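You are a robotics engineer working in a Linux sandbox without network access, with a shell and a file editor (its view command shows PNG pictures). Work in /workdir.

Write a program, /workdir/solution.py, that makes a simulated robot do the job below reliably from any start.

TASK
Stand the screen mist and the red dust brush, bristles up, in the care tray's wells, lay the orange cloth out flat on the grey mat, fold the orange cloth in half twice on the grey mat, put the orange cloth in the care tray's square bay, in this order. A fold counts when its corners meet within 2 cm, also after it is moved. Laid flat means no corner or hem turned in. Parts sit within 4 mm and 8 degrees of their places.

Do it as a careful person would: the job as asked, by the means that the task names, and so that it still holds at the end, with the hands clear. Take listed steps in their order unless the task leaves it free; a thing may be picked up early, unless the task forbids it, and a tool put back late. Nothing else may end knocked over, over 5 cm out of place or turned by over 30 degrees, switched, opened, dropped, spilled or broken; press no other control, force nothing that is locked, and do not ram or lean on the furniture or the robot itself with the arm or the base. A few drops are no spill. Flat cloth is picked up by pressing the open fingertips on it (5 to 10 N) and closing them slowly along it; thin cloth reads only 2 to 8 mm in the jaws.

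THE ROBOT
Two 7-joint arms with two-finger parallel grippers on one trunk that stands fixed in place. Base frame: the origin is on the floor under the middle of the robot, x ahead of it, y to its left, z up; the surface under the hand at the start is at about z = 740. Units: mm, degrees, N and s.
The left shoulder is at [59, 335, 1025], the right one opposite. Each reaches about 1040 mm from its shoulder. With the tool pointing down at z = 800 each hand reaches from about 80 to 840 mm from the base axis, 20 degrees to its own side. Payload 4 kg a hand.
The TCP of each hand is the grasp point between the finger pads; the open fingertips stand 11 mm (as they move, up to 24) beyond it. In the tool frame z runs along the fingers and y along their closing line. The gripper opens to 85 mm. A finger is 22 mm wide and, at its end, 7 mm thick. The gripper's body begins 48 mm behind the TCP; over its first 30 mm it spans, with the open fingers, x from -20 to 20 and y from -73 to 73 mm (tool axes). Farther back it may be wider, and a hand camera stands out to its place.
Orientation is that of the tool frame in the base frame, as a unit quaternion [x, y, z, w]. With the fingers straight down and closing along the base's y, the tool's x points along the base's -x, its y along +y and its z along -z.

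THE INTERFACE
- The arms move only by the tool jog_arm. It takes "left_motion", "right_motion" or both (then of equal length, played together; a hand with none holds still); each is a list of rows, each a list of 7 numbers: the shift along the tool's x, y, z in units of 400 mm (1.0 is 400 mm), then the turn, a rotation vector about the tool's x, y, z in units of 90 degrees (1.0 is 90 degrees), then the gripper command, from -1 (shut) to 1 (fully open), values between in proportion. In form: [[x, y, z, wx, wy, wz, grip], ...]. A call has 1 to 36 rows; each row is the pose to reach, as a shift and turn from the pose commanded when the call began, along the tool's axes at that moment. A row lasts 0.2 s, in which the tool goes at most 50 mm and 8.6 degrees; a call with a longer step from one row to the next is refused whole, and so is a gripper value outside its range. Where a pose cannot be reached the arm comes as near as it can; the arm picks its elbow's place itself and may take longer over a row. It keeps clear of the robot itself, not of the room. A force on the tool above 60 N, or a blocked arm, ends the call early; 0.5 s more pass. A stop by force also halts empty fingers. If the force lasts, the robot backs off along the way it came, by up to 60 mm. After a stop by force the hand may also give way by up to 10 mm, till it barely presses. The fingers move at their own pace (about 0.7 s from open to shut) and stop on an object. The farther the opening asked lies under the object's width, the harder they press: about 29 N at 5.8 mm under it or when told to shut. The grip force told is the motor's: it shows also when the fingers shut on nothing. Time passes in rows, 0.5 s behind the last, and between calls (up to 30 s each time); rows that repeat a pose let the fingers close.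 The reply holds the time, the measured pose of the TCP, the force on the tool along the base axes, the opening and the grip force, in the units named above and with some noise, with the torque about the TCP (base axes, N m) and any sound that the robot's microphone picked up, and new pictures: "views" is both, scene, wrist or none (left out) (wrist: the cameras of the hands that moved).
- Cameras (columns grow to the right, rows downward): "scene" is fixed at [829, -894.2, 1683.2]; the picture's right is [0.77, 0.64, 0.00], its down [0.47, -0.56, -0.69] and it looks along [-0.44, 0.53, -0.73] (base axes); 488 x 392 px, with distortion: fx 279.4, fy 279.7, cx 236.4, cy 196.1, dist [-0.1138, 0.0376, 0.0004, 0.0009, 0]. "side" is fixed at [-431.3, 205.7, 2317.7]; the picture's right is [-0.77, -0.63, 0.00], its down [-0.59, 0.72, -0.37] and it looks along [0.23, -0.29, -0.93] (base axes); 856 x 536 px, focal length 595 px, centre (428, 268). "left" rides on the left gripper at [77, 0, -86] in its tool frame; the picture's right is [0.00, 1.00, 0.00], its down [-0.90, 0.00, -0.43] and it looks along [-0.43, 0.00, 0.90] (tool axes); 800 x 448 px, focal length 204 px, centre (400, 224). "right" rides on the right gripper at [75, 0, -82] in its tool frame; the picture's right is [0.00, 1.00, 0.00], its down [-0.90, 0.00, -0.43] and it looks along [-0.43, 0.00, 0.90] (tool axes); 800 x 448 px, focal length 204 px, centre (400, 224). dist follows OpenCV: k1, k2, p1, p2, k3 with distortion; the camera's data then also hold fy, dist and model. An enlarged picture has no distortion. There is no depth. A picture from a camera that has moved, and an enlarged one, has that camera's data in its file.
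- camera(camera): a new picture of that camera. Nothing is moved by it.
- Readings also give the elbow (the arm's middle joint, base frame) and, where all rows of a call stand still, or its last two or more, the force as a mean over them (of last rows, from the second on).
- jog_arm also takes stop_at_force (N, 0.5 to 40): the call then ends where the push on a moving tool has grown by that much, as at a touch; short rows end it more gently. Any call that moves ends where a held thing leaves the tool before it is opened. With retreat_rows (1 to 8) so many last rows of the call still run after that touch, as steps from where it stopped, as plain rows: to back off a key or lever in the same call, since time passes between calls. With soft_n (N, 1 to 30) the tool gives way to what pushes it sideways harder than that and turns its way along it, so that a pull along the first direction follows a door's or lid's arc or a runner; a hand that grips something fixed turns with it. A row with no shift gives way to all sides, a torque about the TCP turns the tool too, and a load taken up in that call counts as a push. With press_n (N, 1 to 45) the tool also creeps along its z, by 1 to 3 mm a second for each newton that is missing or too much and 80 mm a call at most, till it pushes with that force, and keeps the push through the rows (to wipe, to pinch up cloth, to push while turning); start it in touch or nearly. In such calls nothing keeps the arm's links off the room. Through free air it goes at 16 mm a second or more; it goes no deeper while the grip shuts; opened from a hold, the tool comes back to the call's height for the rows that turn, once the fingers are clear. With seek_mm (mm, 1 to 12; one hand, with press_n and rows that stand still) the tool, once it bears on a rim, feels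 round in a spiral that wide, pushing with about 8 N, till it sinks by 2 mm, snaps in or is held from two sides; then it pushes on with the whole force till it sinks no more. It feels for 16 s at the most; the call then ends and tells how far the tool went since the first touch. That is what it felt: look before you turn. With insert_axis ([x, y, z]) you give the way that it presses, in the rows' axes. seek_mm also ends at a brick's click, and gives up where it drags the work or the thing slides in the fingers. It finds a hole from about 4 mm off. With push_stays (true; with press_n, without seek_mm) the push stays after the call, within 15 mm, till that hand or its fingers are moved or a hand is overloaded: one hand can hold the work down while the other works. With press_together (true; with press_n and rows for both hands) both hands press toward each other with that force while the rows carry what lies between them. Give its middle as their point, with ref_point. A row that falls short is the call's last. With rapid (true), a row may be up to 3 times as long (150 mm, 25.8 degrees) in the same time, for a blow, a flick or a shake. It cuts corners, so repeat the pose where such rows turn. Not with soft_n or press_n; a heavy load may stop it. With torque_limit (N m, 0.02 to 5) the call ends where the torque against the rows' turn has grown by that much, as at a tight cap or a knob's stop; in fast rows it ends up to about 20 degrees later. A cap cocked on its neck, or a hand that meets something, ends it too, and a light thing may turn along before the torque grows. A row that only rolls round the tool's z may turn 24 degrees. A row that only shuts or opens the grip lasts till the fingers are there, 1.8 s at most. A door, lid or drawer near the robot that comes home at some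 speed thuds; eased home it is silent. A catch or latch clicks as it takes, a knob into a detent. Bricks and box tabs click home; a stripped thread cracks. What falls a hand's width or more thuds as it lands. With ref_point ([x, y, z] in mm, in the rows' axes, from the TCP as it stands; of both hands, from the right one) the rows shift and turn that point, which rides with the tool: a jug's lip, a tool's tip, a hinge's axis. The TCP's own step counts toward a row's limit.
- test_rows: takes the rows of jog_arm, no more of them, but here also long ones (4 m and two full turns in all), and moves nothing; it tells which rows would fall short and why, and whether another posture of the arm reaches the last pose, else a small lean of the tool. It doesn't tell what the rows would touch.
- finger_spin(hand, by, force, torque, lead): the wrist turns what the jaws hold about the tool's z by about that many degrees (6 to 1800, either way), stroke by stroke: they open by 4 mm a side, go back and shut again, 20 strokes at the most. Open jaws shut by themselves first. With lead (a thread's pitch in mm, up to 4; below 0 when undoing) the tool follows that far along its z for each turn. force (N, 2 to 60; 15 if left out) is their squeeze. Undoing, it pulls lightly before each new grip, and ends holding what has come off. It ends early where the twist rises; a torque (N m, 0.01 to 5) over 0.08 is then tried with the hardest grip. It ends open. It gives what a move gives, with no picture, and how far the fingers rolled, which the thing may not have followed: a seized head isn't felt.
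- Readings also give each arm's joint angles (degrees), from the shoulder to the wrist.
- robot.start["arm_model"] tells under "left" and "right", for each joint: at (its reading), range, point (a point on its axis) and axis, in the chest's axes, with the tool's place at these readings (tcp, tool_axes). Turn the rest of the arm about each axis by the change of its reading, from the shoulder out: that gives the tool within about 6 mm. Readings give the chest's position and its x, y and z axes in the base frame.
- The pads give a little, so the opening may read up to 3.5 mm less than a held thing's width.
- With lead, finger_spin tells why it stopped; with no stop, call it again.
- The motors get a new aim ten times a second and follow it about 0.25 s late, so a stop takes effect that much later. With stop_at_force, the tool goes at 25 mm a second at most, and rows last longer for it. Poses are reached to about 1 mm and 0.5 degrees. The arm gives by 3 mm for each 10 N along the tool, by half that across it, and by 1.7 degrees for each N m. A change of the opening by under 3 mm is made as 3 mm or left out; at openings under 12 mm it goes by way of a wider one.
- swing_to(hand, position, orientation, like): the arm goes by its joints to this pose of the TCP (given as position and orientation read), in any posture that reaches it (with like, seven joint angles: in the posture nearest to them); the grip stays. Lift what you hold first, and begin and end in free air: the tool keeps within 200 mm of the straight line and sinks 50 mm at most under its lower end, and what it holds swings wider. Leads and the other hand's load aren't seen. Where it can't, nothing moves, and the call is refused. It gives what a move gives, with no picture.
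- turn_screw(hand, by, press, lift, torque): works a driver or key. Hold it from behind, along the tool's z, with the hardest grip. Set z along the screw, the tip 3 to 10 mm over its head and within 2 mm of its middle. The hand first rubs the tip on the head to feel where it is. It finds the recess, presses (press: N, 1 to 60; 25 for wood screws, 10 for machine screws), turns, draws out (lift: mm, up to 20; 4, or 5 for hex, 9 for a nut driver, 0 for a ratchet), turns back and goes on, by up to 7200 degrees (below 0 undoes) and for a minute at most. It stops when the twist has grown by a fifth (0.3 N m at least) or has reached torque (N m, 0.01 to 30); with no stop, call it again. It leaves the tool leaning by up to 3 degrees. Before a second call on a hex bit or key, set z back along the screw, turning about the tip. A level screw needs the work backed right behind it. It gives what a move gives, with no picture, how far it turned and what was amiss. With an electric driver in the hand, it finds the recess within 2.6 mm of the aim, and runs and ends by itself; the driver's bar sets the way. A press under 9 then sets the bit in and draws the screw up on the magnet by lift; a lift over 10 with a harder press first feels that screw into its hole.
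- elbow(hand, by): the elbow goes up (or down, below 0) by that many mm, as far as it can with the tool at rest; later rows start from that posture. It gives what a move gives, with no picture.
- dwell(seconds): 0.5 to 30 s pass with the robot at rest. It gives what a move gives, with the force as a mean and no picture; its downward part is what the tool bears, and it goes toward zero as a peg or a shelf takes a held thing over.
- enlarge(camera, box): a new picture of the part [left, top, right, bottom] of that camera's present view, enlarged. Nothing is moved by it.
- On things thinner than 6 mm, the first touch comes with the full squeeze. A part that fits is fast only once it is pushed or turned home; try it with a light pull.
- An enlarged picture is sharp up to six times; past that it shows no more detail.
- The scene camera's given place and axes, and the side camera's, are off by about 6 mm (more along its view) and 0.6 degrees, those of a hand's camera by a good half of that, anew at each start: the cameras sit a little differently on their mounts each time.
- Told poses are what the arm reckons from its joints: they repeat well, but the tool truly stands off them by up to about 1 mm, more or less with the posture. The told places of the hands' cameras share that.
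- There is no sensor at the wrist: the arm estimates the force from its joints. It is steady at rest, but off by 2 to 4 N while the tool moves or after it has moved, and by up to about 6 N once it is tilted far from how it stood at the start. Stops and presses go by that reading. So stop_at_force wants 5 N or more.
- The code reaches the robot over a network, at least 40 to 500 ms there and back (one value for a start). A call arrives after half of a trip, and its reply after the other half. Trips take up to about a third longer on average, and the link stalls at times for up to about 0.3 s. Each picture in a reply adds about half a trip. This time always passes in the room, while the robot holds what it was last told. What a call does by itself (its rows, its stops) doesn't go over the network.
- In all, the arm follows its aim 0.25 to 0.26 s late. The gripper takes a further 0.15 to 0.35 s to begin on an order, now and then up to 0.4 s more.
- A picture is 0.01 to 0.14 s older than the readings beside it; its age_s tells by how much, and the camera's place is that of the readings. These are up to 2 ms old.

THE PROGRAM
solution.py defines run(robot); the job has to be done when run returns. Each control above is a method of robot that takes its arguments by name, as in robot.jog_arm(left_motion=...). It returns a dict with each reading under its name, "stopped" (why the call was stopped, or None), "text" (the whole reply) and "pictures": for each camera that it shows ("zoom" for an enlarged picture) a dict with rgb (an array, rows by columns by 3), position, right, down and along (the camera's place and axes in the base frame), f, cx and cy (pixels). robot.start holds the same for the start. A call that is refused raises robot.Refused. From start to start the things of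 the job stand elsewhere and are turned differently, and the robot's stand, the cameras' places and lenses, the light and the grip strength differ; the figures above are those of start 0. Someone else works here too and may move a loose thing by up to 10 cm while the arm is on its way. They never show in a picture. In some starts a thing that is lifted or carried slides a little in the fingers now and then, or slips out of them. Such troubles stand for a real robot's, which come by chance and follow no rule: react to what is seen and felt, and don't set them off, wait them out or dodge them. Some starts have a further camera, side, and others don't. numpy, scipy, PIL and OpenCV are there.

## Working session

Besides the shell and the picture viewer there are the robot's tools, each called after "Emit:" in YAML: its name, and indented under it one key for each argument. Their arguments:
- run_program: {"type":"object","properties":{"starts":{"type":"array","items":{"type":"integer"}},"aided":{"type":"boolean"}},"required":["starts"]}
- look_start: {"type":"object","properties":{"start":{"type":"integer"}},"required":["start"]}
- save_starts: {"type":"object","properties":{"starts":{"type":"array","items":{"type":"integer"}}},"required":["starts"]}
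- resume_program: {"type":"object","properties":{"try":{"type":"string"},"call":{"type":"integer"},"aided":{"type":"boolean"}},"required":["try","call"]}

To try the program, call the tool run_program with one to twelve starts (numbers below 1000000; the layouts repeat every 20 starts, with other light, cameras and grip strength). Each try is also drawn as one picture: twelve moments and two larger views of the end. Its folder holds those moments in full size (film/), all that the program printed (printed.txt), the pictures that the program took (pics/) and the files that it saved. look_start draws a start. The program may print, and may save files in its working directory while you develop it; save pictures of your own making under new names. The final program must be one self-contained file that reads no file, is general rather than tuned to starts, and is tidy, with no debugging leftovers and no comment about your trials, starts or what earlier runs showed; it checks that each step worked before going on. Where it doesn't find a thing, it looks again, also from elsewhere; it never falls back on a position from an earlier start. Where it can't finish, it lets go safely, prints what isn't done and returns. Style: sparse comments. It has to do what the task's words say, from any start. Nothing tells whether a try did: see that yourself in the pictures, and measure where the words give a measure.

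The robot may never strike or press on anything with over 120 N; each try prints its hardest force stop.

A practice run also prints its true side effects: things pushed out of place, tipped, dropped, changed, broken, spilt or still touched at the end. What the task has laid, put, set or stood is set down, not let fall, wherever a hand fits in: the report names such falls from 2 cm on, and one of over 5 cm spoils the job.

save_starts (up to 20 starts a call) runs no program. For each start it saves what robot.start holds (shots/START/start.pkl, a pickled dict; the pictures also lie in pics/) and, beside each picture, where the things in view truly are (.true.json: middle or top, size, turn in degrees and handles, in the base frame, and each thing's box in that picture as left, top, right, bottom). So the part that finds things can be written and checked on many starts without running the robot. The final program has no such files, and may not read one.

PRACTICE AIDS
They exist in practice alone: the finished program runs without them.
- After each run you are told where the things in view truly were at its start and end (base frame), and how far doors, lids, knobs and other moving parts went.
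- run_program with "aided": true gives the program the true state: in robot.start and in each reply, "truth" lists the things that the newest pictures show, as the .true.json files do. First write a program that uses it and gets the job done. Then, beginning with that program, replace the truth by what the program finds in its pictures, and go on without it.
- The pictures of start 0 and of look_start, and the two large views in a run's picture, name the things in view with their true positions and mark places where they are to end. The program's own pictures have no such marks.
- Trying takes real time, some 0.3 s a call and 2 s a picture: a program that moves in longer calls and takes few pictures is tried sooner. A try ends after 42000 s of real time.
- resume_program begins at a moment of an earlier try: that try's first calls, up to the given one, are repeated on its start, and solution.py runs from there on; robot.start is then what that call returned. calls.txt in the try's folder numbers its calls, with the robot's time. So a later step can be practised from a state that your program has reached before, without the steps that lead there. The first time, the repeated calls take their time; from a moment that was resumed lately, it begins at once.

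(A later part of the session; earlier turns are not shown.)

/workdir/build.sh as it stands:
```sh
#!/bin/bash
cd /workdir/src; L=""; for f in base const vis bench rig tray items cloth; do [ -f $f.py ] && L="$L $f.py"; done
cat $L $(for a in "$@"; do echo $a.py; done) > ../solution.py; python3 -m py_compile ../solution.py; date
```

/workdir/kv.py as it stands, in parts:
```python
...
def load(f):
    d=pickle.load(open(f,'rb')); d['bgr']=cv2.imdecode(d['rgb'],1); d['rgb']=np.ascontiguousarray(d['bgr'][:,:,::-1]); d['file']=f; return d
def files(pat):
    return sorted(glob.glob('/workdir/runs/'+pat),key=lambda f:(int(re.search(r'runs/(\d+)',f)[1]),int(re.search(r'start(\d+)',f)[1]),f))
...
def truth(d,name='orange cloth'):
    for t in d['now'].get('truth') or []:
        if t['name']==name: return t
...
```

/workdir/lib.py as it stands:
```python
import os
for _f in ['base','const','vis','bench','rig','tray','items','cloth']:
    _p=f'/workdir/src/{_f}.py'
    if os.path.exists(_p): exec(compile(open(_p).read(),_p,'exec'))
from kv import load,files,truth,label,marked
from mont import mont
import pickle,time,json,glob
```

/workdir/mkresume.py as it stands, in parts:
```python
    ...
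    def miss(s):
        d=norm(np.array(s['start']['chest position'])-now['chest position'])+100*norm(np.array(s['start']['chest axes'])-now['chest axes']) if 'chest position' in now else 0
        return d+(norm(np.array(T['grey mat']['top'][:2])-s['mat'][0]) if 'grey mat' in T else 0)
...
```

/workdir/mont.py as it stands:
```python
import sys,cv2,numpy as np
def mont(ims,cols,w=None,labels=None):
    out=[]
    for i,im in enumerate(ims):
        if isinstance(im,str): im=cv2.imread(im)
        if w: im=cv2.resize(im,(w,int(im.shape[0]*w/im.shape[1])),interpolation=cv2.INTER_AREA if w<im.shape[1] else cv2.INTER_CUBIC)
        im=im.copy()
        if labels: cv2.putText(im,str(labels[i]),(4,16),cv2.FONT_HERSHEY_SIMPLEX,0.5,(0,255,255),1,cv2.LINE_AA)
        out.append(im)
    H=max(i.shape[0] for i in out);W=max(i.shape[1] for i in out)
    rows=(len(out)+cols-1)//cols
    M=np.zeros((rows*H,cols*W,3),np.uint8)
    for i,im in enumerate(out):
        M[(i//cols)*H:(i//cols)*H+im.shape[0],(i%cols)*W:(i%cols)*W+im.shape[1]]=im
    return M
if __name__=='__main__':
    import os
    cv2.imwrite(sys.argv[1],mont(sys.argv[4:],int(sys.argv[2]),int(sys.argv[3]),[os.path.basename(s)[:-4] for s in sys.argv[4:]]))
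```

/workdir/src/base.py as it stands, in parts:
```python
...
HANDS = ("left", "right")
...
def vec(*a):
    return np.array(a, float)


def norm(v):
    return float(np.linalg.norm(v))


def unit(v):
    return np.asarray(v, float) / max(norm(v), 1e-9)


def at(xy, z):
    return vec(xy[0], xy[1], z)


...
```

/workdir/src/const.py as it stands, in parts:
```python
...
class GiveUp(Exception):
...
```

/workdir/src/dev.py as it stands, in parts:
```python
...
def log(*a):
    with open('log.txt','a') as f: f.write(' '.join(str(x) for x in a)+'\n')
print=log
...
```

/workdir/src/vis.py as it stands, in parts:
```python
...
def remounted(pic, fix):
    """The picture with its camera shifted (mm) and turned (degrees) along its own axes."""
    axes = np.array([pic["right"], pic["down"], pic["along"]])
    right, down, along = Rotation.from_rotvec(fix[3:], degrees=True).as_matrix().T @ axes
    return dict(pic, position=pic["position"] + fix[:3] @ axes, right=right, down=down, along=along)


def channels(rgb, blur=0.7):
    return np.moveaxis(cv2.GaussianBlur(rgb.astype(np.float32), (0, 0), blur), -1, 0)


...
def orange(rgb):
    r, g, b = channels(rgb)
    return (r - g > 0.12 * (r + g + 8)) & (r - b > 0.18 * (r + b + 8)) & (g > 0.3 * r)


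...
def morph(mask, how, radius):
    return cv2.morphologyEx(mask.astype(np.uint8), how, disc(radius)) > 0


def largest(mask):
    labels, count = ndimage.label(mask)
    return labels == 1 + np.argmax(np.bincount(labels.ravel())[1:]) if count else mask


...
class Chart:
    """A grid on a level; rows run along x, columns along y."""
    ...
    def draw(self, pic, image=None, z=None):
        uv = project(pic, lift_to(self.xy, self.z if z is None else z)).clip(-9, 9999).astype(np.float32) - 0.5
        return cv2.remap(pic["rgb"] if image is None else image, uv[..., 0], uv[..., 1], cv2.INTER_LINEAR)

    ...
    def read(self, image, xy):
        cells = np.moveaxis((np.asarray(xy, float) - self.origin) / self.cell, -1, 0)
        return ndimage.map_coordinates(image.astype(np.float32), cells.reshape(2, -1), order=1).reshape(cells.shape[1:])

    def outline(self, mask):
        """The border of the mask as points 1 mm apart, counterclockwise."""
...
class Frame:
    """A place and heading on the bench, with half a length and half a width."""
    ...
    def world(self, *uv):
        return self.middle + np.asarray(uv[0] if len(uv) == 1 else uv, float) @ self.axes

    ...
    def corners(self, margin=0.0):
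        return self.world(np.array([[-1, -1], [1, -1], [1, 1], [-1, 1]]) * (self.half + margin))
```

```bash
cd /workdir && cat runs/009_start16/log.txt | grep -v enla | cut -c1-220; python3 kv.py 4 450 '009_start16/k*.pkl'
```

```text
resume keys ['stopped', 'text', 'time_s', 'left_position', 'left_orientation', 'left_contact_force', 'left_ft_torque', 'left_grip_width', 'left_grip_force', 'left_joint angles', 'left_elbow', 'right_position', 'right_ori
resumed 008_start16:37
#1 88.5s/554 jog_ pinch | l [629,63,858] [-7,0,0] w46.4 F[-1,0,0] | r [589,-155,858] [38,0,0] w46.1 F[2,0,-1] C[[609,-181,741],[450,-176,742],[451,96,743],[642,90,741]] 0.75
#2 90.7s/562 jog_ pinch | l [631,63,765] [-7,0,0] w46.4 F[1,-1,-1] | r [589,-156,766] [38,0,0] w46.1 F[1,-1,0] C[[614,-195,741],[454,-178,742],[451,96,743],[642,90,741]] 0.75
#3 92.1s/572 jog_ pinch | l [630,63,763] [-7,0,0] w46.8 F[-1,1,8] | r [589,-156,763] [38,0,0] w46.1 F[-2,-1,8] C[[614,-196,740],[454,-178,742],[451,96,743],[643,89,740]] 0.75
#4 94.7s/595 jog_ pinch | l [628,38,765] [-7,0,0] w2.4 F[0,0,8] | r [578,-141,765] [38,0,-1] w1.5 F[4,-4,8] C[[607,-171,741],[456,-177,742],[456,98,741],[636,53,740]] 0.69
#5 95.8s/604 jog_ pinch | l [628,40,784] [-7,0,0] w2.4 F[1,-2,0] | r [574,-137,784] [38,0,0] w1.2 F[0,1,-2] C[[610,-155,742],[459,-175,742],[456,98,741],[631,52,748]] 0.68
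PINCH {'left': 'H', 'right': 'D'} 46 {'left': True, 'right': True}
#8 99.9s/636 jog_  | l [376,44,1085] [9,0,0] w2.4 F[0,-2,0] | r [380,-139,1086] [55,0,0] w1.2 F[0,0,0] C[[429,-133,1026],[407,-175,808],[357,103,833],[376,56,1048]] 0.2
#11 105.0s/674 jog_  | l [682,46,768] [10,0,0] w2.4 F[0,1,1] | r [683,-137,769] [55,0,0] w1.2 F[0,0,2] C[[671,-111,741],[464,-179,754],[447,108,741],[682,62,740]] 0.77
#14 106.9s/696 jog_ release | l [682,45,766] [10,0,0] w2.4 F[0,0,3] | r [683,-137,768] [55,0,0] w1.2 F[-1,-1,5] C[[671,-111,741],[464,-179,754],[447,108,741],[682,62,740]] 0.77
#15 109.1s/720 jog_ release | l [678,67,763] [10,0,0] w46.1 F[1,-1,4] | r [702,-149,765] [55,0,0] w46.8 F[-3,0,4] C[[670,-110,741],[464,-180,755],[447,108,741],[676,95,740]] 0.8
#18 112.4s/734 jog_ overview | l [478,124,1060] [0,8,0] w85.2 F[1,-2,-1] | r [479,-216,1060] [0,8,0] w85.2 F[0,-1,0] C[[669,-110,743],[464,-180,755],[447,108,741],[695,102,741]] 0.81
#21 114.9s/742 jog_ pinch | l [457,80,857] [3,0,0] w46.4 F[1,0,0] | r [485,-155,857] [-42,0,0] w46.4 F[0,0,0] C[[669,-110,743],[464,-180,755],[447,108,741],[695,102,741]] 0.81
#22 116.3s/746 jog_ pinch | l [458,81,766] [4,0,0] w46.4 F[0,0,0] | r [486,-156,765] [-42,0,0] w46.4 F[0,0,0] C[[669,-110,743],[466,-181,740],[447,108,741],[695,102,741]] 0.81
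#23 117.8s/754 jog_ pinch | l [458,80,763] [3,0,0] w46.4 F[-2,2,8] | r [486,-156,763] [-42,0,0] w46.8 F[-2,-1,9] C[[669,-110,743],[466,-181,740],[447,108,740],[695,102,741]] 0.81
#24 120.4s/773 jog_ pinch | l [460,60,765] [4,0,0] w0.0 F[-3,5,8] | r [501,-140,765] [-41,0,0] w2.0 F[-3,-4,8] C[[669,-110,743],[493,-149,740],[448,78,740],[695,102,741]] 0.76
#25 121.5s/783 jog_ pinch | l [459,57,788] [4,0,0] w0.0 F[0,1,0] | r [501,-138,786] [-41,0,0] w2.0 F[0,1,-1] C[[669,-109,743],[496,-141,751],[453,105,741],[695,102,741]] 0.78 STOP stopped in row 2 (left hand): the held t
PINCH {'left': 'H', 'right': 'D'} 46 {'left': False, 'right': True}
#28 122.8s/796 jog_  | l [459,57,767] [4,0,0] w0.0 F[0,-1,-2] | r [501,-139,766] [-41,0,0] w2.0 F[1,-1,0] C[[669,-109,743],[492,-145,740],[453,105,741],[695,102,741]] 0.78
#29 124.3s/809 jog_ release | l [459,57,765] [4,0,0] w0.0 F[-2,1,7] | r [502,-138,765] [-41,0,0] w2.0 F[0,-1,5] C[[669,-109,743],[492,-145,740],[453,105,741],[695,102,741]] 0.78
#30 126.5s/826 jog_ release | l [457,80,763] [4,0,0] w46.4 F[0,0,1] | r [486,-156,763] [-41,0,0] w46.4 F[1,0,0] C[[669,-109,743],[465,-175,740],[452,110,740],[695,102,741]] 0.81
#31 127.6s/831 jog_ pinch | l [463,76,854] [3,0,0] w60.4 F[-1,0,0] | r [492,-146,855] [-43,0,0] w60.4 F[0,-1,-1] C[[669,-109,743],[465,-175,745],[452,109,741],[695,102,741]] 0.81
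#32 129.0s/837 jog_ pinch | l [462,74,763] [3,0,0] w60.4 F[1,-1,2] | r [492,-146,763] [-42,0,0] w60.4 F[0,0,1] C[[669,-109,743],[465,-175,744],[452,109,741],[695,102,741]] 0.81
#33 131.2s/851 jog_ pinch | l [463,74,760] [3,0,0] w60.9 F[-1,0,8] | r [492,-145,760] [-42,0,0] w60.9 F[0,-1,7] C[[669,-109,743],[467,-173,740],[452,109,740],[695,102,741]] 0.81
#34 134.5s/882 jog_ pinch | l [465,46,765] [3,0,0] w2.0 F[1,5,7] | r [511,-126,765] [-42,0,0] w2.0 F[-3,-4,8] C[[669,-109,743],[503,-134,740],[454,63,740],[696,102,741]] 0.73
#35 135.5s/895 jog_ pinch | l [463,44,787] [3,0,0] w2.0 F[1,-1,0] | r [511,-123,787] [-42,0,0] w2.0 F[1,0,0] C[[669,-109,743],[507,-127,753],[451,52,749],[696,102,741]] 0.71
PINCH {'left': 'H', 'right': 'D'} 60 {'left': True, 'right': True}
#38 138.0s/922 jog_  | l [574,40,895] [-13,0,0] w2.0 F[0,0,1] | r [574,-133,896] [-58,0,0] w2.0 F[-1,-1,0] C[[670,-114,741],[567,-136,862],[564,51,857],[697,102,741]] 0.5
#41 140.3s/951 jog_  | l [663,40,795] [-13,0,0] w2.0 F[2,0,2] | r [663,-132,795] [-58,0,0] w2.0 F[1,0,0] C[[672,-112,741],[656,-134,762],[653,52,757],[697,102,741]] 0.33
#44 141.9s/975 jog_  | l [672,41,776] [-13,0,0] w2.0 F[0,0,0] | r [673,-132,776] [-57,0,0] w2.0 F[-1,0,2] C[[672,-112,740],[662,-137,750],[662,56,742],[699,103,741]] 0.31
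#47 144.6s/1006 jog_  | l [672,40,776] [-13,0,0] w29.9 F[0,0,0] | r [672,-132,776] [-57,0,0] w29.9 F[-1,0,1] C[[672,-112,740],[658,-140,747],[658,54,742],[700,103,741]] 0.31
#50 148.0s/1025 jog_ overview | l [478,124,1062] [0,8,0] w85.2 F[1,-1,1] | r [479,-216,1061] [0,8,0] w85.2 F[0,0,0] C[[672,-111,741],[657,-142,750],[656,54,742],[699,103,741]] 0.31
```

View /workdir/tmp/a.png

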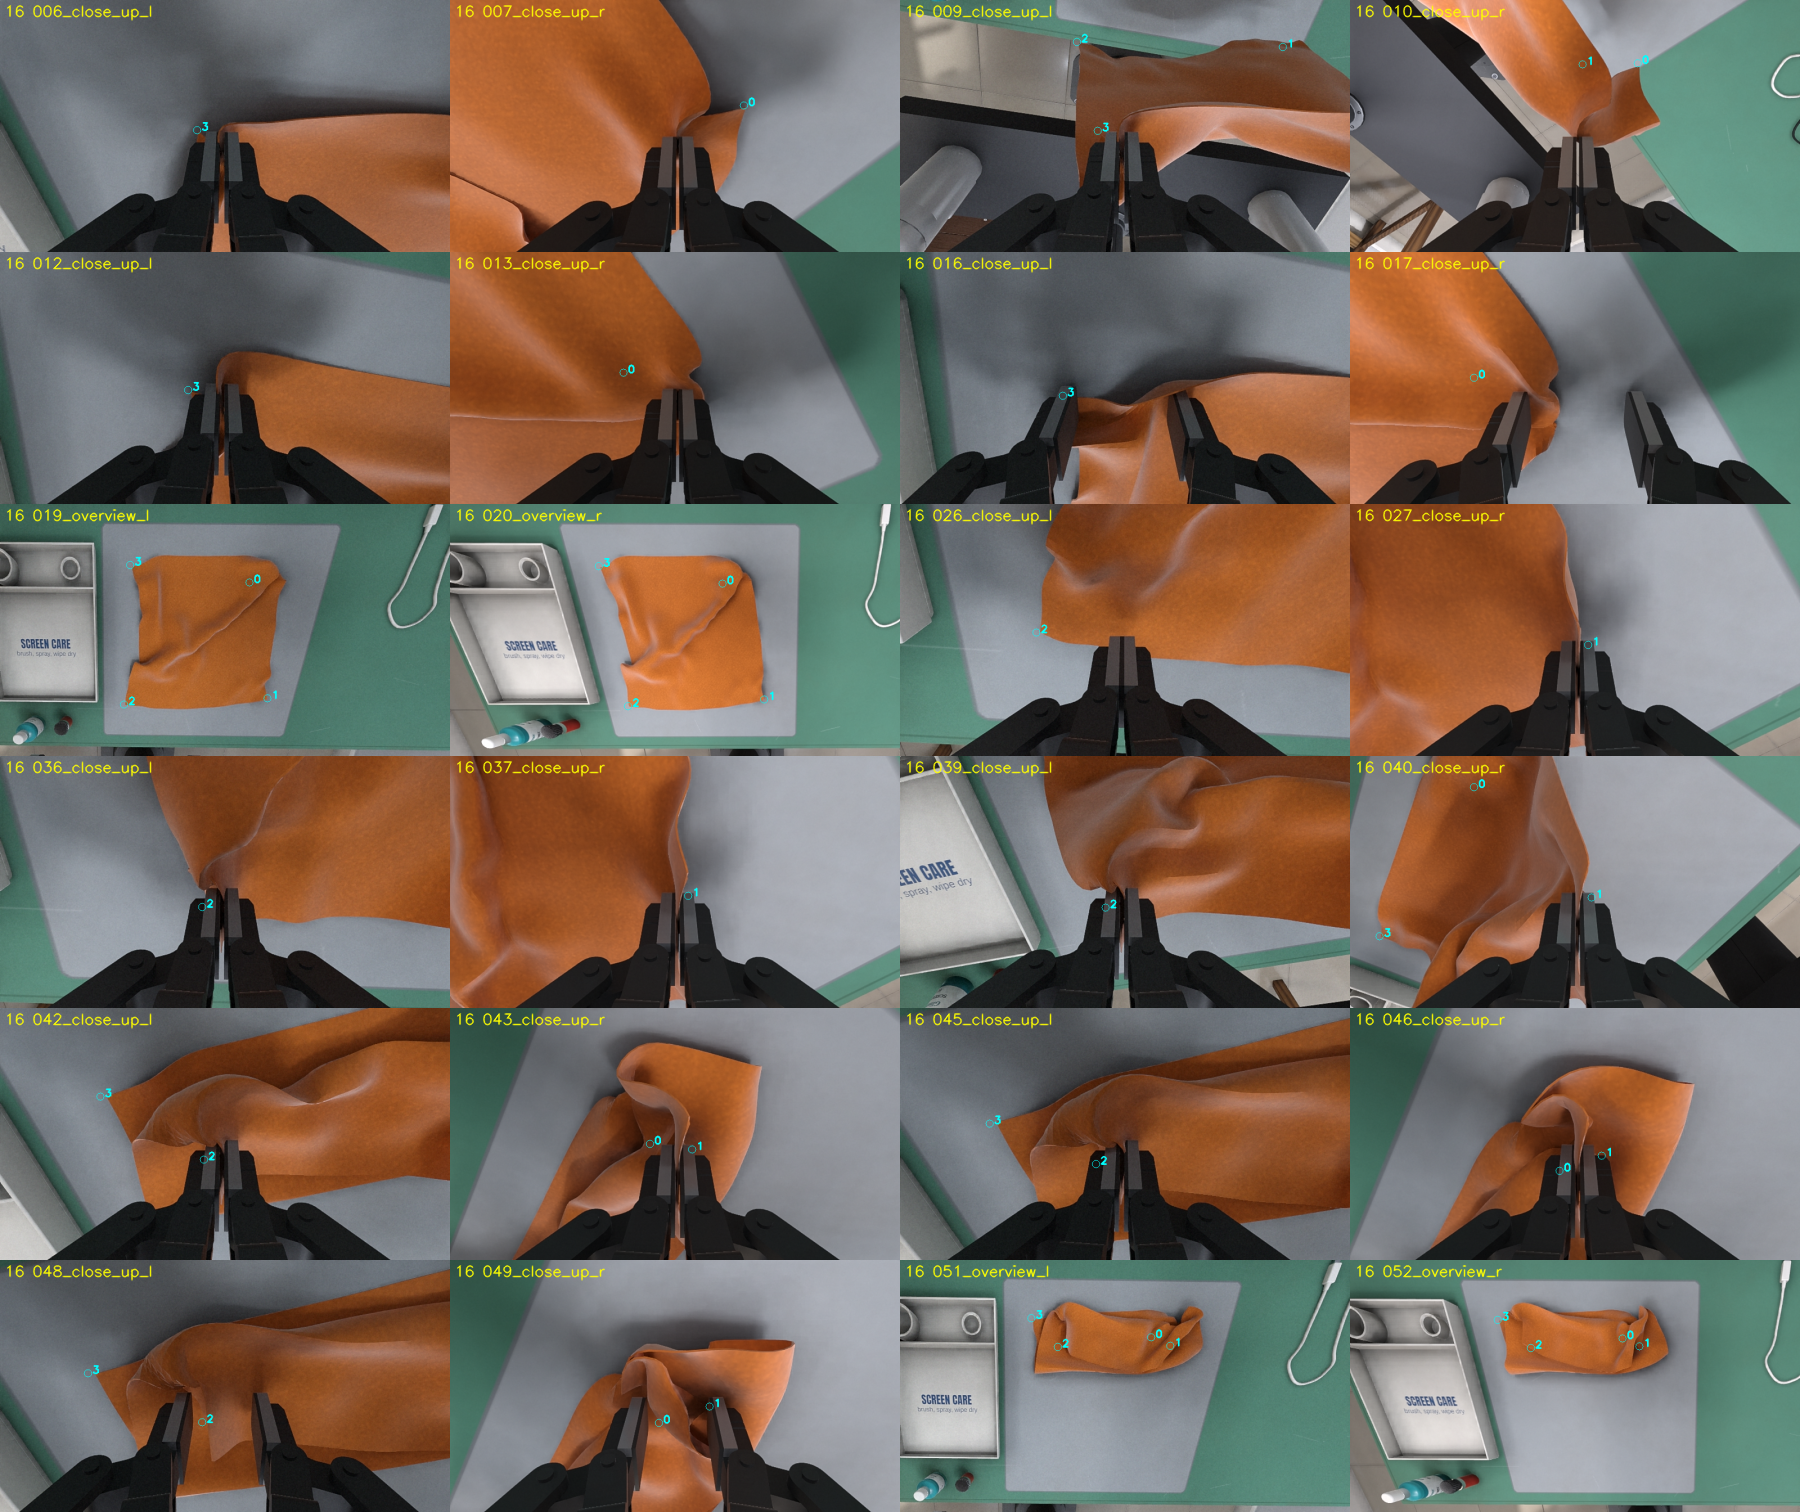

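```bash
cd /workdir && cat runs/010_start6/log.txt | grep -v enla | cut -c1-220 | sed 's/jog_//'; python3 kv.py 4 450 '010_start6/k*.pkl'
```

```text
resume keys ['stopped', 'text', 'time_s', 'left_position', 'left_orientation', 'left_contact_force', 'left_ft_torque', 'left_grip_width', 'left_grip_force', 'left_joint angles', 'left_elbow', 'right_position', 'right_ori
resumed 008_start6:37
#1 86.2s/399  pinch | l [548,120,856] [-101,0,0] w46.4 F[-1,-1,0] | r [517,-139,856] [-11,0,0] w46.4 F[-2,0,-1] C[[520,-168,741],[410,-146,747],[438,144,742],[577,124,741]] 0.67
#2 87.7s/404  pinch | l [546,121,764] [-101,0,0] w46.4 F[1,0,0] | r [516,-138,764] [-11,0,0] w46.4 F[0,0,-3] C[[520,-168,741],[410,-146,747],[438,144,742],[577,124,741]] 0.67
#3 89.1s/413  pinch | l [547,121,763] [-101,0,0] w46.8 F[-2,1,10] | r [517,-138,763] [-11,0,0] w46.8 F[-5,-2,9] C[[520,-168,740],[410,-146,747],[438,144,742],[577,124,740]] 0.67
#4 92.2s/439  pinch | l [526,124,766] [-101,0,0] w2.0 F[0,-1,8] | r [523,-113,766] [-11,1,0] w3.6 F[0,1,8] C[[527,-132,740],[437,-140,750],[442,145,742],[546,129,740]] 0.58
#5 93.7s/455  pinch | l [524,125,786] [-101,0,0] w2.0 F[0,-1,0] | r [521,-115,785] [-11,0,0] w1.6 F[-2,1,-3] C[[526,-136,741],[435,-141,745],[444,143,742],[537,131,747]] 0.55
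PINCH {'left': 'S', 'right': 'H'} 46 {'left': True, 'right': True}
#8 97.7s/491   | l [328,122,1084] [-100,0,0] w2.0 F[0,0,0] | r [326,-117,1084] [-10,0,0] w1.6 F[0,1,-2] C[[326,-122,1022],[308,-167,849],[329,116,824],[340,129,1046]] 0.17
#11 101.9s/527   | l [632,122,767] [-100,0,0] w2.0 F[0,0,1] | r [632,-114,768] [-10,0,0] w1.6 F[-2,-1,3] C[[604,-126,741],[402,-167,741],[405,122,743],[650,129,741]] 0.81
#14 103.7s/543  release | l [632,122,766] [-100,0,0] w2.0 F[0,0,5] | r [632,-115,768] [-10,0,0] w1.6 F[-1,-1,5] C[[604,-126,741],[402,-167,741],[405,122,743],[650,129,740]] 0.81
#15 105.9s/562  release | l [654,118,763] [-100,0,0] w46.4 F[-4,1,6] | r [628,-135,763] [-10,0,0] w46.8 F[-1,3,2] C[[604,-131,740],[403,-167,741],[404,122,743],[682,123,740]] 0.85
#18 110.3s/576  overview | l [426,174,1056] [0,8,0] w84.8 F[-2,-1,0] | r [428,-167,1059] [0,8,0] w85.1 F[0,-1,-2] C[[603,-132,741],[403,-167,741],[404,122,743],[683,120,741]] 0.85
#21 113.7s/584  pinch | l [432,112,857] [-90,0,0] w46.1 F[-1,1,1] | r [412,-139,856] [0,0,0] w46.1 F[-1,-2,-1] C[[603,-132,741],[403,-167,741],[404,122,743],[683,120,741]] 0.85
#22 115.2s/587  pinch | l [433,114,764] [-90,0,0] w46.1 F[0,0,2] | r [412,-138,764] [0,0,0] w46.1 F[0,-1,0] C[[603,-132,741],[403,-168,741],[404,122,741],[683,120,741]] 0.85
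#23 116.6s/594  pinch | l [433,114,763] [-90,0,0] w46.4 F[-1,1,8] | r [412,-138,763] [0,0,0] w46.8 F[-2,-1,9] C[[603,-132,741],[403,-168,740],[404,122,740],[683,120,741]] 0.85
#24 119.7s/614  pinch | l [454,112,765] [-90,0,0] w0.0 F[-5,-1,8] | r [413,-115,766] [0,0,0] w2.3 F[-2,-3,8] C[[603,-132,741],[404,-130,740],[418,121,743],[683,120,741]] 0.8
#25 120.6s/620  pinch | l [456,113,787] [-90,0,0] w0.0 F[1,0,-1] | r [412,-116,786] [0,0,0] w2.3 F[-2,-3,-3] C[[603,-132,741],[403,-118,744],[412,123,745],[683,120,741]] 0.79 STOP stopped in row 2 (left hand): the he
PINCH {'left': 'S', 'right': 'H'} 46 {'left': False, 'right': True}
#28 121.8s/629   | l [455,114,766] [-90,0,0] w0.0 F[1,1,0] | r [412,-116,767] [0,0,0] w2.9 F[0,0,0] C[[602,-132,741],[409,-129,741],[412,123,745],[683,120,741]] 0.79
#29 123.2s/639  release | l [456,113,765] [-90,0,0] w0.0 F[-1,2,5] | r [412,-115,766] [0,0,0] w2.3 F[-2,-2,4] C[[602,-132,741],[409,-129,740],[412,123,745],[683,120,741]] 0.79
#30 125.4s/655  release | l [433,114,763] [-90,0,0] w46.1 F[3,0,4] | r [413,-137,763] [0,0,0] w46.8 F[-2,5,5] C[[602,-132,741],[409,-165,740],[389,119,741],[682,120,741]] 0.84
#31 126.5s/659  pinch | l [424,112,852] [-86,0,0] w59.9 F[0,0,-1] | r [415,-130,850] [4,0,0] w59.9 F[0,-2,-2] C[[603,-132,741],[412,-164,741],[383,118,741],[672,125,741]] 0.85
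#32 128.1s/663  pinch | l [425,112,761] [-86,0,0] w59.9 F[0,0,0] | r [416,-129,762] [4,0,0] w59.9 F[0,0,-2] C[[603,-132,741],[412,-164,741],[383,119,741],[672,125,741]] 0.85
#33 129.5s/670  pinch | l [426,112,760] [-86,0,0] w60.8 F[-1,0,9] | r [416,-129,760] [4,0,0] w60.8 F[-2,0,8] C[[603,-132,741],[412,-164,740],[383,118,740],[672,125,741]] 0.85
#34 132.7s/691  pinch | l [454,113,765] [-86,0,0] w2.0 F[-5,0,10] | r [414,-99,766] [4,0,0] w2.0 F[-1,-3,8] C[[603,-132,740],[408,-114,741],[433,122,740],[672,125,741]] 0.76
#35 133.7s/700  pinch | l [456,114,787] [-86,0,0] w2.0 F[-1,-1,-1] | r [413,-99,787] [4,0,0] w2.0 F[-2,0,-2] C[[603,-132,740],[403,-108,748],[439,122,761],[672,125,741]] 0.75
PINCH {'left': 'S', 'right': 'H'} 60 {'left': True, 'right': True}
#38 136.2s/722   | l [546,112,893] [-75,0,0] w2.0 F[0,0,-1] | r [547,-104,894] [15,0,0] w2.0 F[0,-1,-2] C[[604,-132,741],[539,-115,855],[528,117,866],[672,125,741]] 0.4
#41 138.4s/741   | l [618,111,795] [-75,0,0] w2.0 F[0,-1,1] | r [617,-103,794] [15,0,0] w2.0 F[-2,0,-1] C[[603,-132,741],[610,-121,773],[600,117,768],[672,125,741]] 0.32
#44 139.8s/757   | l [628,110,774] [-75,0,0] w2.0 F[0,0,2] | r [627,-104,774] [15,0,0] w2.0 F[-2,0,0] C[[603,-133,741],[621,-121,755],[610,116,747],[673,125,741]] 0.29
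#47 142.3s/781   | l [627,110,774] [-75,0,0] w30.1 F[0,0,0] | r [627,-104,774] [15,0,0] w30.1 F[-2,1,-1] C[[603,-133,740],[621,-134,752],[604,111,744],[673,125,741]] 0.31
#50 146.2s/798  overview | l [426,173,1059] [0,8,0] w85.1 F[2,-1,1] | r [427,-167,1060] [0,8,0] w85.1 F[0,0,-4] C[[603,-133,741],[623,-142,760],[604,111,744],[673,125,741]] 0.31
```

View /workdir/tmp/a.png

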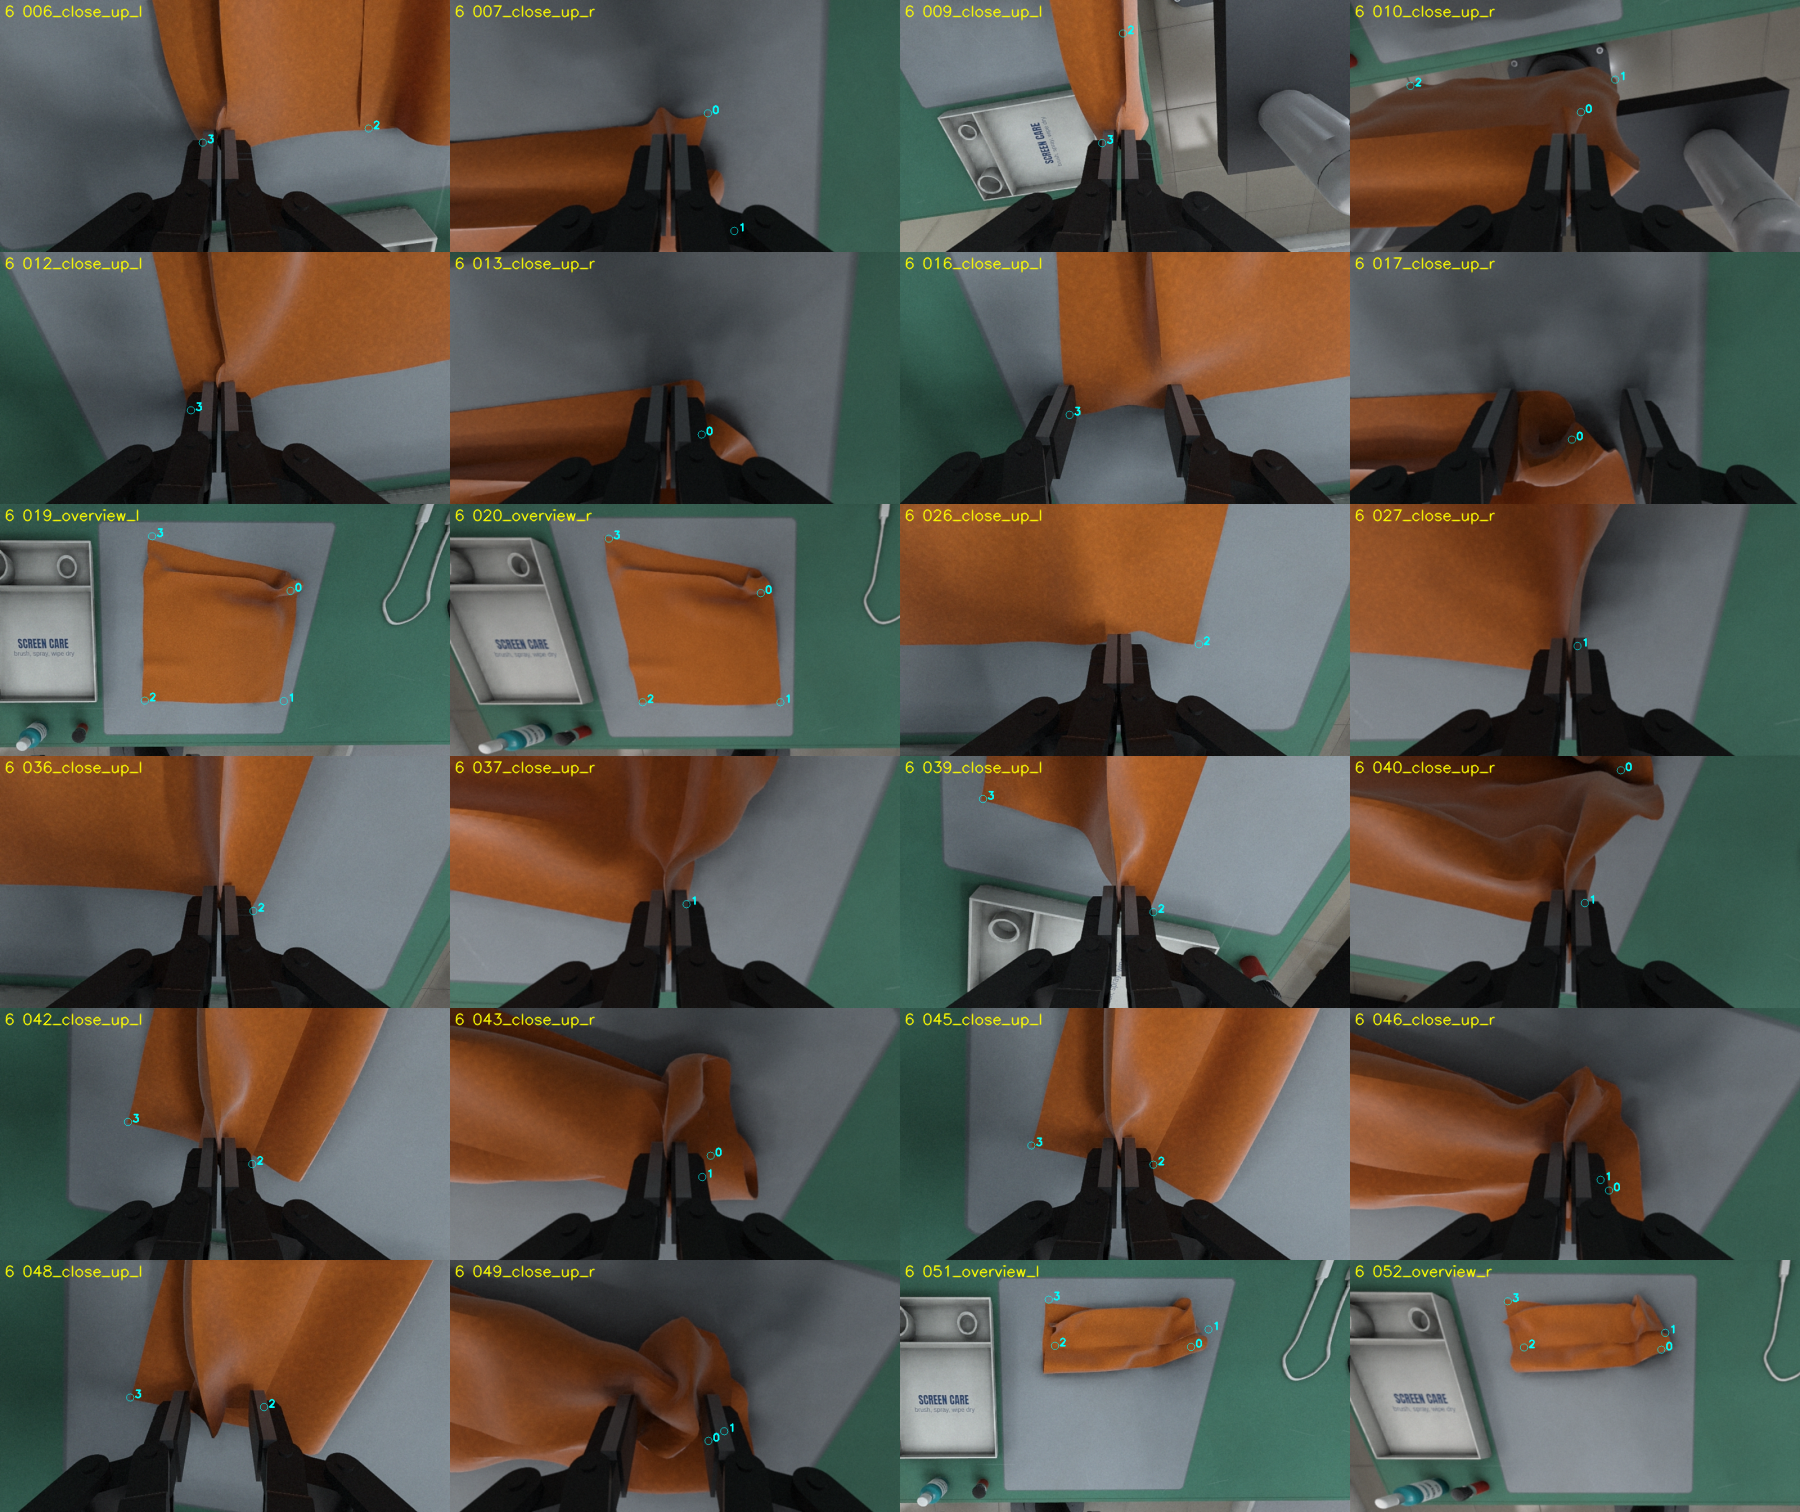

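```bash
cd /workdir && python3 - <<'E'
import pickle,numpy as np
s=pickle.load(open('shots/0/start.pkl','rb'))
for h in('left','right'): print(h,s['arm_model'][h]['range'])
import glob,json
for k in range(20):
    T={}
    for f in glob.glob(f'shots/{k}/pics/*.true.json'):
        for t in json.load(open(f))['things']: T[t['name']]=t
    print(k,T['grey mat']['top'][:2],end='; ')
print(); print(T['orange cloth'])
E
ls runs/005_start4 runs/006_start4 | grep pkl | tr '\n' ' '
```

```text
left [[-175.0, 175.0], [-126.0, 126.0], [-175.0, 175.0], [2.0, 145.0], [-175.0, 175.0], [-117.0, 117.0], [-175.0, 175.0]]
right [[-175.0, 175.0], [-126.0, 126.0], [-175.0, 175.0], [2.0, 145.0], [-175.0, 175.0], [-117.0, 117.0], [-175.0, 175.0]]
0 [668.0, -45.0]; 1 [518.0, 5.0]; 2 [518.0, 5.0]; 3 [618.0, -95.0]; 4 [568.0, 55.0]; 5 [618.0, -45.0]; 6 [518.0, 5.0]; 7 [618.0, -45.0]; 8 [618.0, 55.0]; 9 [618.0, 55.0]; 10 [618.0, 105.0]; 11 [618.0, 55.0]; 12 [568.0, 5.0]; 13 [568.0, -45.0]; 14 [718.0, 5.0]; 15 [718.0, 5.0]; 16 [568.0, -45.0]; 17 [618.0, -45.0]; 18 [618.0, 55.0]; 19 [568.0, 105.0]; 
{'name': 'orange cloth', 'centre': [439.0, -175.0, 767.0], 'corners': [[374.0, -129.0, 742.0], [383.0, -245.0, 747.0], [511.0, -202.0, 763.0], [489.0, -86.0, 741.0]], 'top_z': 817.0, 'own_corners': [[459.0, -199.0, 741.0], [444.0, -273.0, 741.0], [441.0, -148.0, 787.0], [489.0, -86.0, 741.0]], 'lies_open': 0.22, 'box': [0, 89, 60, 166]}
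k001_survey_left.pkl k002_survey_right.pkl k003_items_left.pkl k004_heap_right.pkl k005_heap_zright.pkl k006_items_zleft.pkl k007_tray_left.pkl k008_tray_zleft.pkl k001_heap_right.pkl k002_heap_zright.pkl k003_shut_right.pkl k004_lift_right.pkl 
```

```bash
cd /workdir && cat > src/shape.py <<'E'


def line_through(points):
    """Middle and direction of the line through the points, from first to last, and their largest miss."""
    middle = points.mean(0)
    way = np.linalg.svd(points - middle)[2][0]
    way *= np.sign(way @ (points[-1] - points[0]))
    return middle, way, float(np.abs((points - middle) @ normal(way)).max())


def normal(v):
    return np.stack([-v[..., 1], v[..., 0]], -1)


def crossing(p, u, q, v):
    return p + u * ((q - p) @ normal(v)) / (u @ normal(v))
E
cat > feat.py <<'E'
from lib import *
exec(open('src/shape.py').read())
def sets(pats):
    out=[]
    for pat in pats:
        fs=files(pat); i=0
        while i<len(fs):
            grp=[fs[i]]
            if i+1<len(fs) and fs[i].rsplit('/',1)[0]==fs[i+1].rsplit('/',1)[0] and int(fs[i+1].split('/')[-1][1:4])==int(fs[i].split('/')[-1][1:4])+1: grp.append(fs[i+1])
            i+=len(grp); out.append(grp)
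    return out
E
python3 - <<'E'
from feat import *
ims=[]
for grp in sets(['008*/k*overview*','009*/k*overview*','010*/k*overview*']):
    ds=[load(f) for f in grp]; d=ds[0]; pics=[remounted(x,x['fix']) for x in ds]; m=Frame(*d['mat'])
    ch=Chart(m.world(0,-100),vec(330,480),d['z']+1)
    mask=largest(morph(np.all([ch.mask(p,orange) for p in pics],0),cv2.MORPH_OPEN,1))
    line=ch.outline(mask); n=len(line); rgb=ch.draw(pics[0],d['bgr'])
    a=np.roll(line,-20,0)-line; b=np.roll(line,20,0)-line
    ang=np.degrees(np.arctan2(a[:,0]*b[:,1]-a[:,1]*b[:,0],(a*b).sum(1)))%360
    C=np.array(truth(d)['own_corners'])
    for i in np.where((ang==ndimage.minimum_filter1d(ang,31,mode='wrap'))&(ang<118))[0]:
        if min(norm(np.array(d['now'][h+'_position'])-at(line[i],760)) for h in HANDS)<90: continue
        dist=np.linalg.norm(C-at(line[i],741),axis=1).min()
        bis=unit(unit(a[i])+unit(b[i])); c=line[i]+bis*25-ch.origin
        M=np.array([[normal(bis)[1],bis[1],0],[normal(bis)[0],bis[0],0]])/1.3; M[:,2]=c[::-1]-M[:,:2]@[60,60]
        im=cv2.warpAffine(rgb,M,(120,120),flags=cv2.WARP_INVERSE_MAP|cv2.INTER_CUBIC)
        ims.append((dist>9,im,f'{ang[i]:.0f} {dist:.0f}'))
ims.sort(key=lambda x:x[0]); print(len(ims),sum(not x[0] for x in ims))
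cv2.imwrite('tmp/a.png',mont([x[1] for x in ims],15,None,[x[2] for x in ims]))
E
```

```text
127 71
```

View /workdir/tmp/a.png

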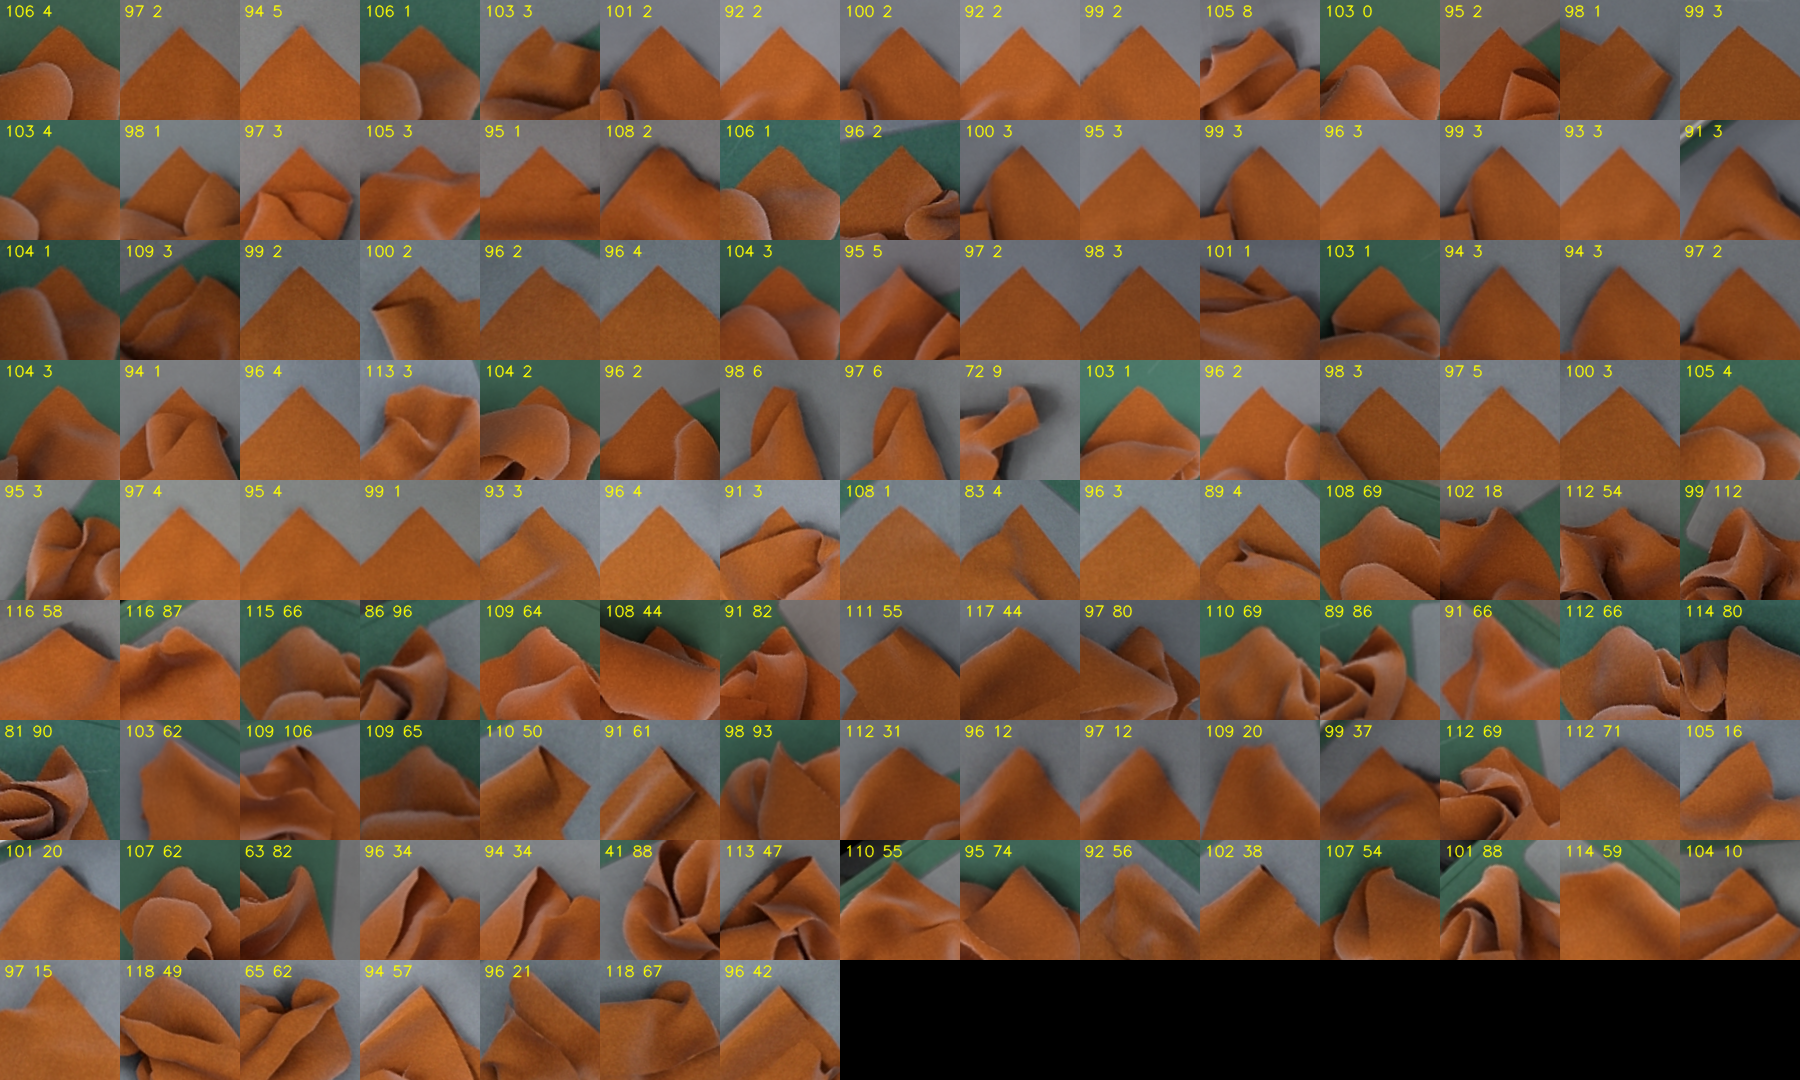

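```bash
cd /workdir && python3 - <<'E'
s=open('src/vis.py').read()
s=s.replace("return (r - g > 0.12 * (r + g + 8)) & (r - b > 0.18 * (r + b + 8)) & (g > 0.3 * r)","return (r - g > 0.04 * (r + g + 8)) & (r - b > 0.24 * (r + b + 8)) & (g > 0.28 * r)")
open('src/vis.py','w').write(s)
E
cat > src/shape.py <<'E'


def normal(v):
    return np.stack([-v[..., 1], v[..., 0]], -1)


def angle_from(u, v):
    """Counterclockwise, from 0 to 360."""
    return np.degrees(np.arctan2((normal(u) * v).sum(-1), (u * v).sum(-1))) % 360


def line_through(points):
    """Middle and direction of the line through the points, from first to last, and their largest miss."""
    middle = points.mean(0)
    way = np.linalg.svd(points - middle, full_matrices=False)[2][0]
    way *= np.sign(way @ (points[-1] - points[0]))
    return middle, way, float(np.abs((points - middle) @ normal(way)).max())


def crossing(p, u, q, v):
    return p + u * ((q - p) @ normal(v)) / (u @ normal(v))


class Corner:
    """A point of the outline with its two legs; doubt stays under 1 for a corner of the cloth that lies flat and free."""

    def __init__(self, sight, index):
        self.index = index
        legs = [line_through(sight.walk(index, way, 5, 28)) for way in (1, -1)]
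        self.legs = [leg[1] for leg in legs]
        self.inward = unit(self.legs[0] + self.legs[1])
        self.angle = float(angle_from(*self.legs))
        self.tip = crossing(*legs[0][:2], *legs[1][:2]) if 50 < self.angle < 130 else sight.line[index]
        grid = np.array([(a, b) for a in range(4, 27, 2) for b in range(4, 27, 2) if a + b < 36])
        wedge = self.tip + grid @ np.array(self.legs)
        light, hue = sight.chart.read(sight.light, wedge), sight.chart.read(sight.hue, wedge)
        self.faults = vec(abs(self.angle - 90), np.linalg.norm(sight.line - self.tip, axis=1).min(),
                          max(leg[2] for leg in legs), light.std(), hue.std(),
                          abs(light.mean() - sight.usual_light), abs(hue.mean() - sight.usual_hue))


class Sight:
    """The cloth as the pictures show it: its outline on the bench and its corners."""

    def __init__(self, pics, chart, hidden=()):
        self.chart = chart
        self.mask = largest(morph(np.all([chart.mask(pic, orange) for pic in pics], 0), cv2.MORPH_OPEN, 1))
        self.area = self.mask.sum() * chart.cell ** 2
        if self.area < 2000:
            raise GiveUp("the orange cloth was not found")
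        self.line = chart.outline(self.mask)
        r, g, b = np.mean([channels(chart.draw(pic), 1.3) for pic in pics], 0)
        self.light, self.hue = np.log(r + g + 8), (r - b) / (r + b + 8)
        self.usual_light, self.usual_hue = np.median(self.light[self.mask]), np.median(self.hue[self.mask])
        bend = angle_from(np.roll(self.line, -20, 0) - self.line, np.roll(self.line, 20, 0) - self.line)
        peaks = np.flatnonzero((bend == ndimage.minimum_filter1d(bend, 31, mode="wrap")) & (bend < 140))
        self.corners = [Corner(self, i) for i in peaks if all(norm(self.line[i] - p[:2]) > 90 for p in hidden)]

    def walk(self, index, way, first, last):
        return self.line[(index + way * np.arange(first, last)) % len(self.line)]
E
sed -i "s/'base','const','vis','bench','rig','tray','items','cloth'/'base','const','vis','shape','bench','rig','tray','items','cloth'/" lib.py; sed -i 's/base const vis bench/base const vis shape bench/' build.sh
cat >> feat.py <<'E'
def sight(grp):
    ds=[load(f) for f in grp]; d=ds[0]; pics=[remounted(x,x['fix']) for x in ds]; m=Frame(*d['mat'])
    ch=Chart(m.world(0,-100),vec(330,480),d['z']+1)
    hid=[np.array(d['now'][h+'_position']) for h in HANDS if d['now'][h+'_position'][2]<860]
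    s=Sight(pics,ch,hid); s.d=d; s.bgr=ch.draw(pics[0],d['bgr']); s.mat=m; s.pics=pics
    t=truth(d); s.C=np.array(t['own_corners']) if t else None
    return s
def patch(s,c):
    bis=c.inward; q=c.tip+bis*25-s.chart.origin
    M=np.array([[normal(bis)[1],bis[1],0],[normal(bis)[0],bis[0],0]])/1.3; M[:,2]=q[::-1]-M[:,:2]@[60,60]
    return cv2.warpAffine(s.bgr,M,(120,120),flags=cv2.WARP_INVERSE_MAP|cv2.INTER_CUBIC)
E
sed -i '/^exec(open/d' feat.py
python3 - <<'E'
from feat import *
X=[];Y=[];D=[]
for grp in sets(['008*/k*overview*','009*/k*overview*','010*/k*overview*']):
    s=sight(grp)
    for c in s.corners:
        dist=np.linalg.norm(s.C-at(c.tip,741),axis=1).min(); X.append(c.faults); Y.append(dist<9); D.append(dist)
X=np.array(X);Y=np.array(Y); np.set_printoptions(precision=3,suppress=True,linewidth=200)
print(len(Y),Y.sum(),np.percentile(np.array(D)[Y],[50,90]))
for q in (25,50,75,90): print('true',q,np.percentile(X[Y],q,axis=0))
for q in (2,10,25,50): print('false',q,np.percentile(X[~Y],q,axis=0))
E
```

```text
194 70 [2.554 4.723]
true 25 [0.959 0.962 0.427 0.015 0.006 0.019 0.006]
true 50 [2.202 1.585 0.574 0.02  0.01  0.057 0.02 ]
true 75 [4.788 2.516 0.873 0.036 0.021 0.116 0.039]
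true 90 [13.34   3.23   1.661  0.056  0.044  0.161  0.066]
false 2 [0.851 0.    0.355 0.021 0.015 0.006 0.001]
false 10 [5.188 0.    0.496 0.032 0.026 0.021 0.008]
false 25 [11.164  0.848  0.709  0.059  0.036  0.061  0.019]
false 50 [22.155  1.768  1.105  0.079  0.054  0.108  0.042]
```

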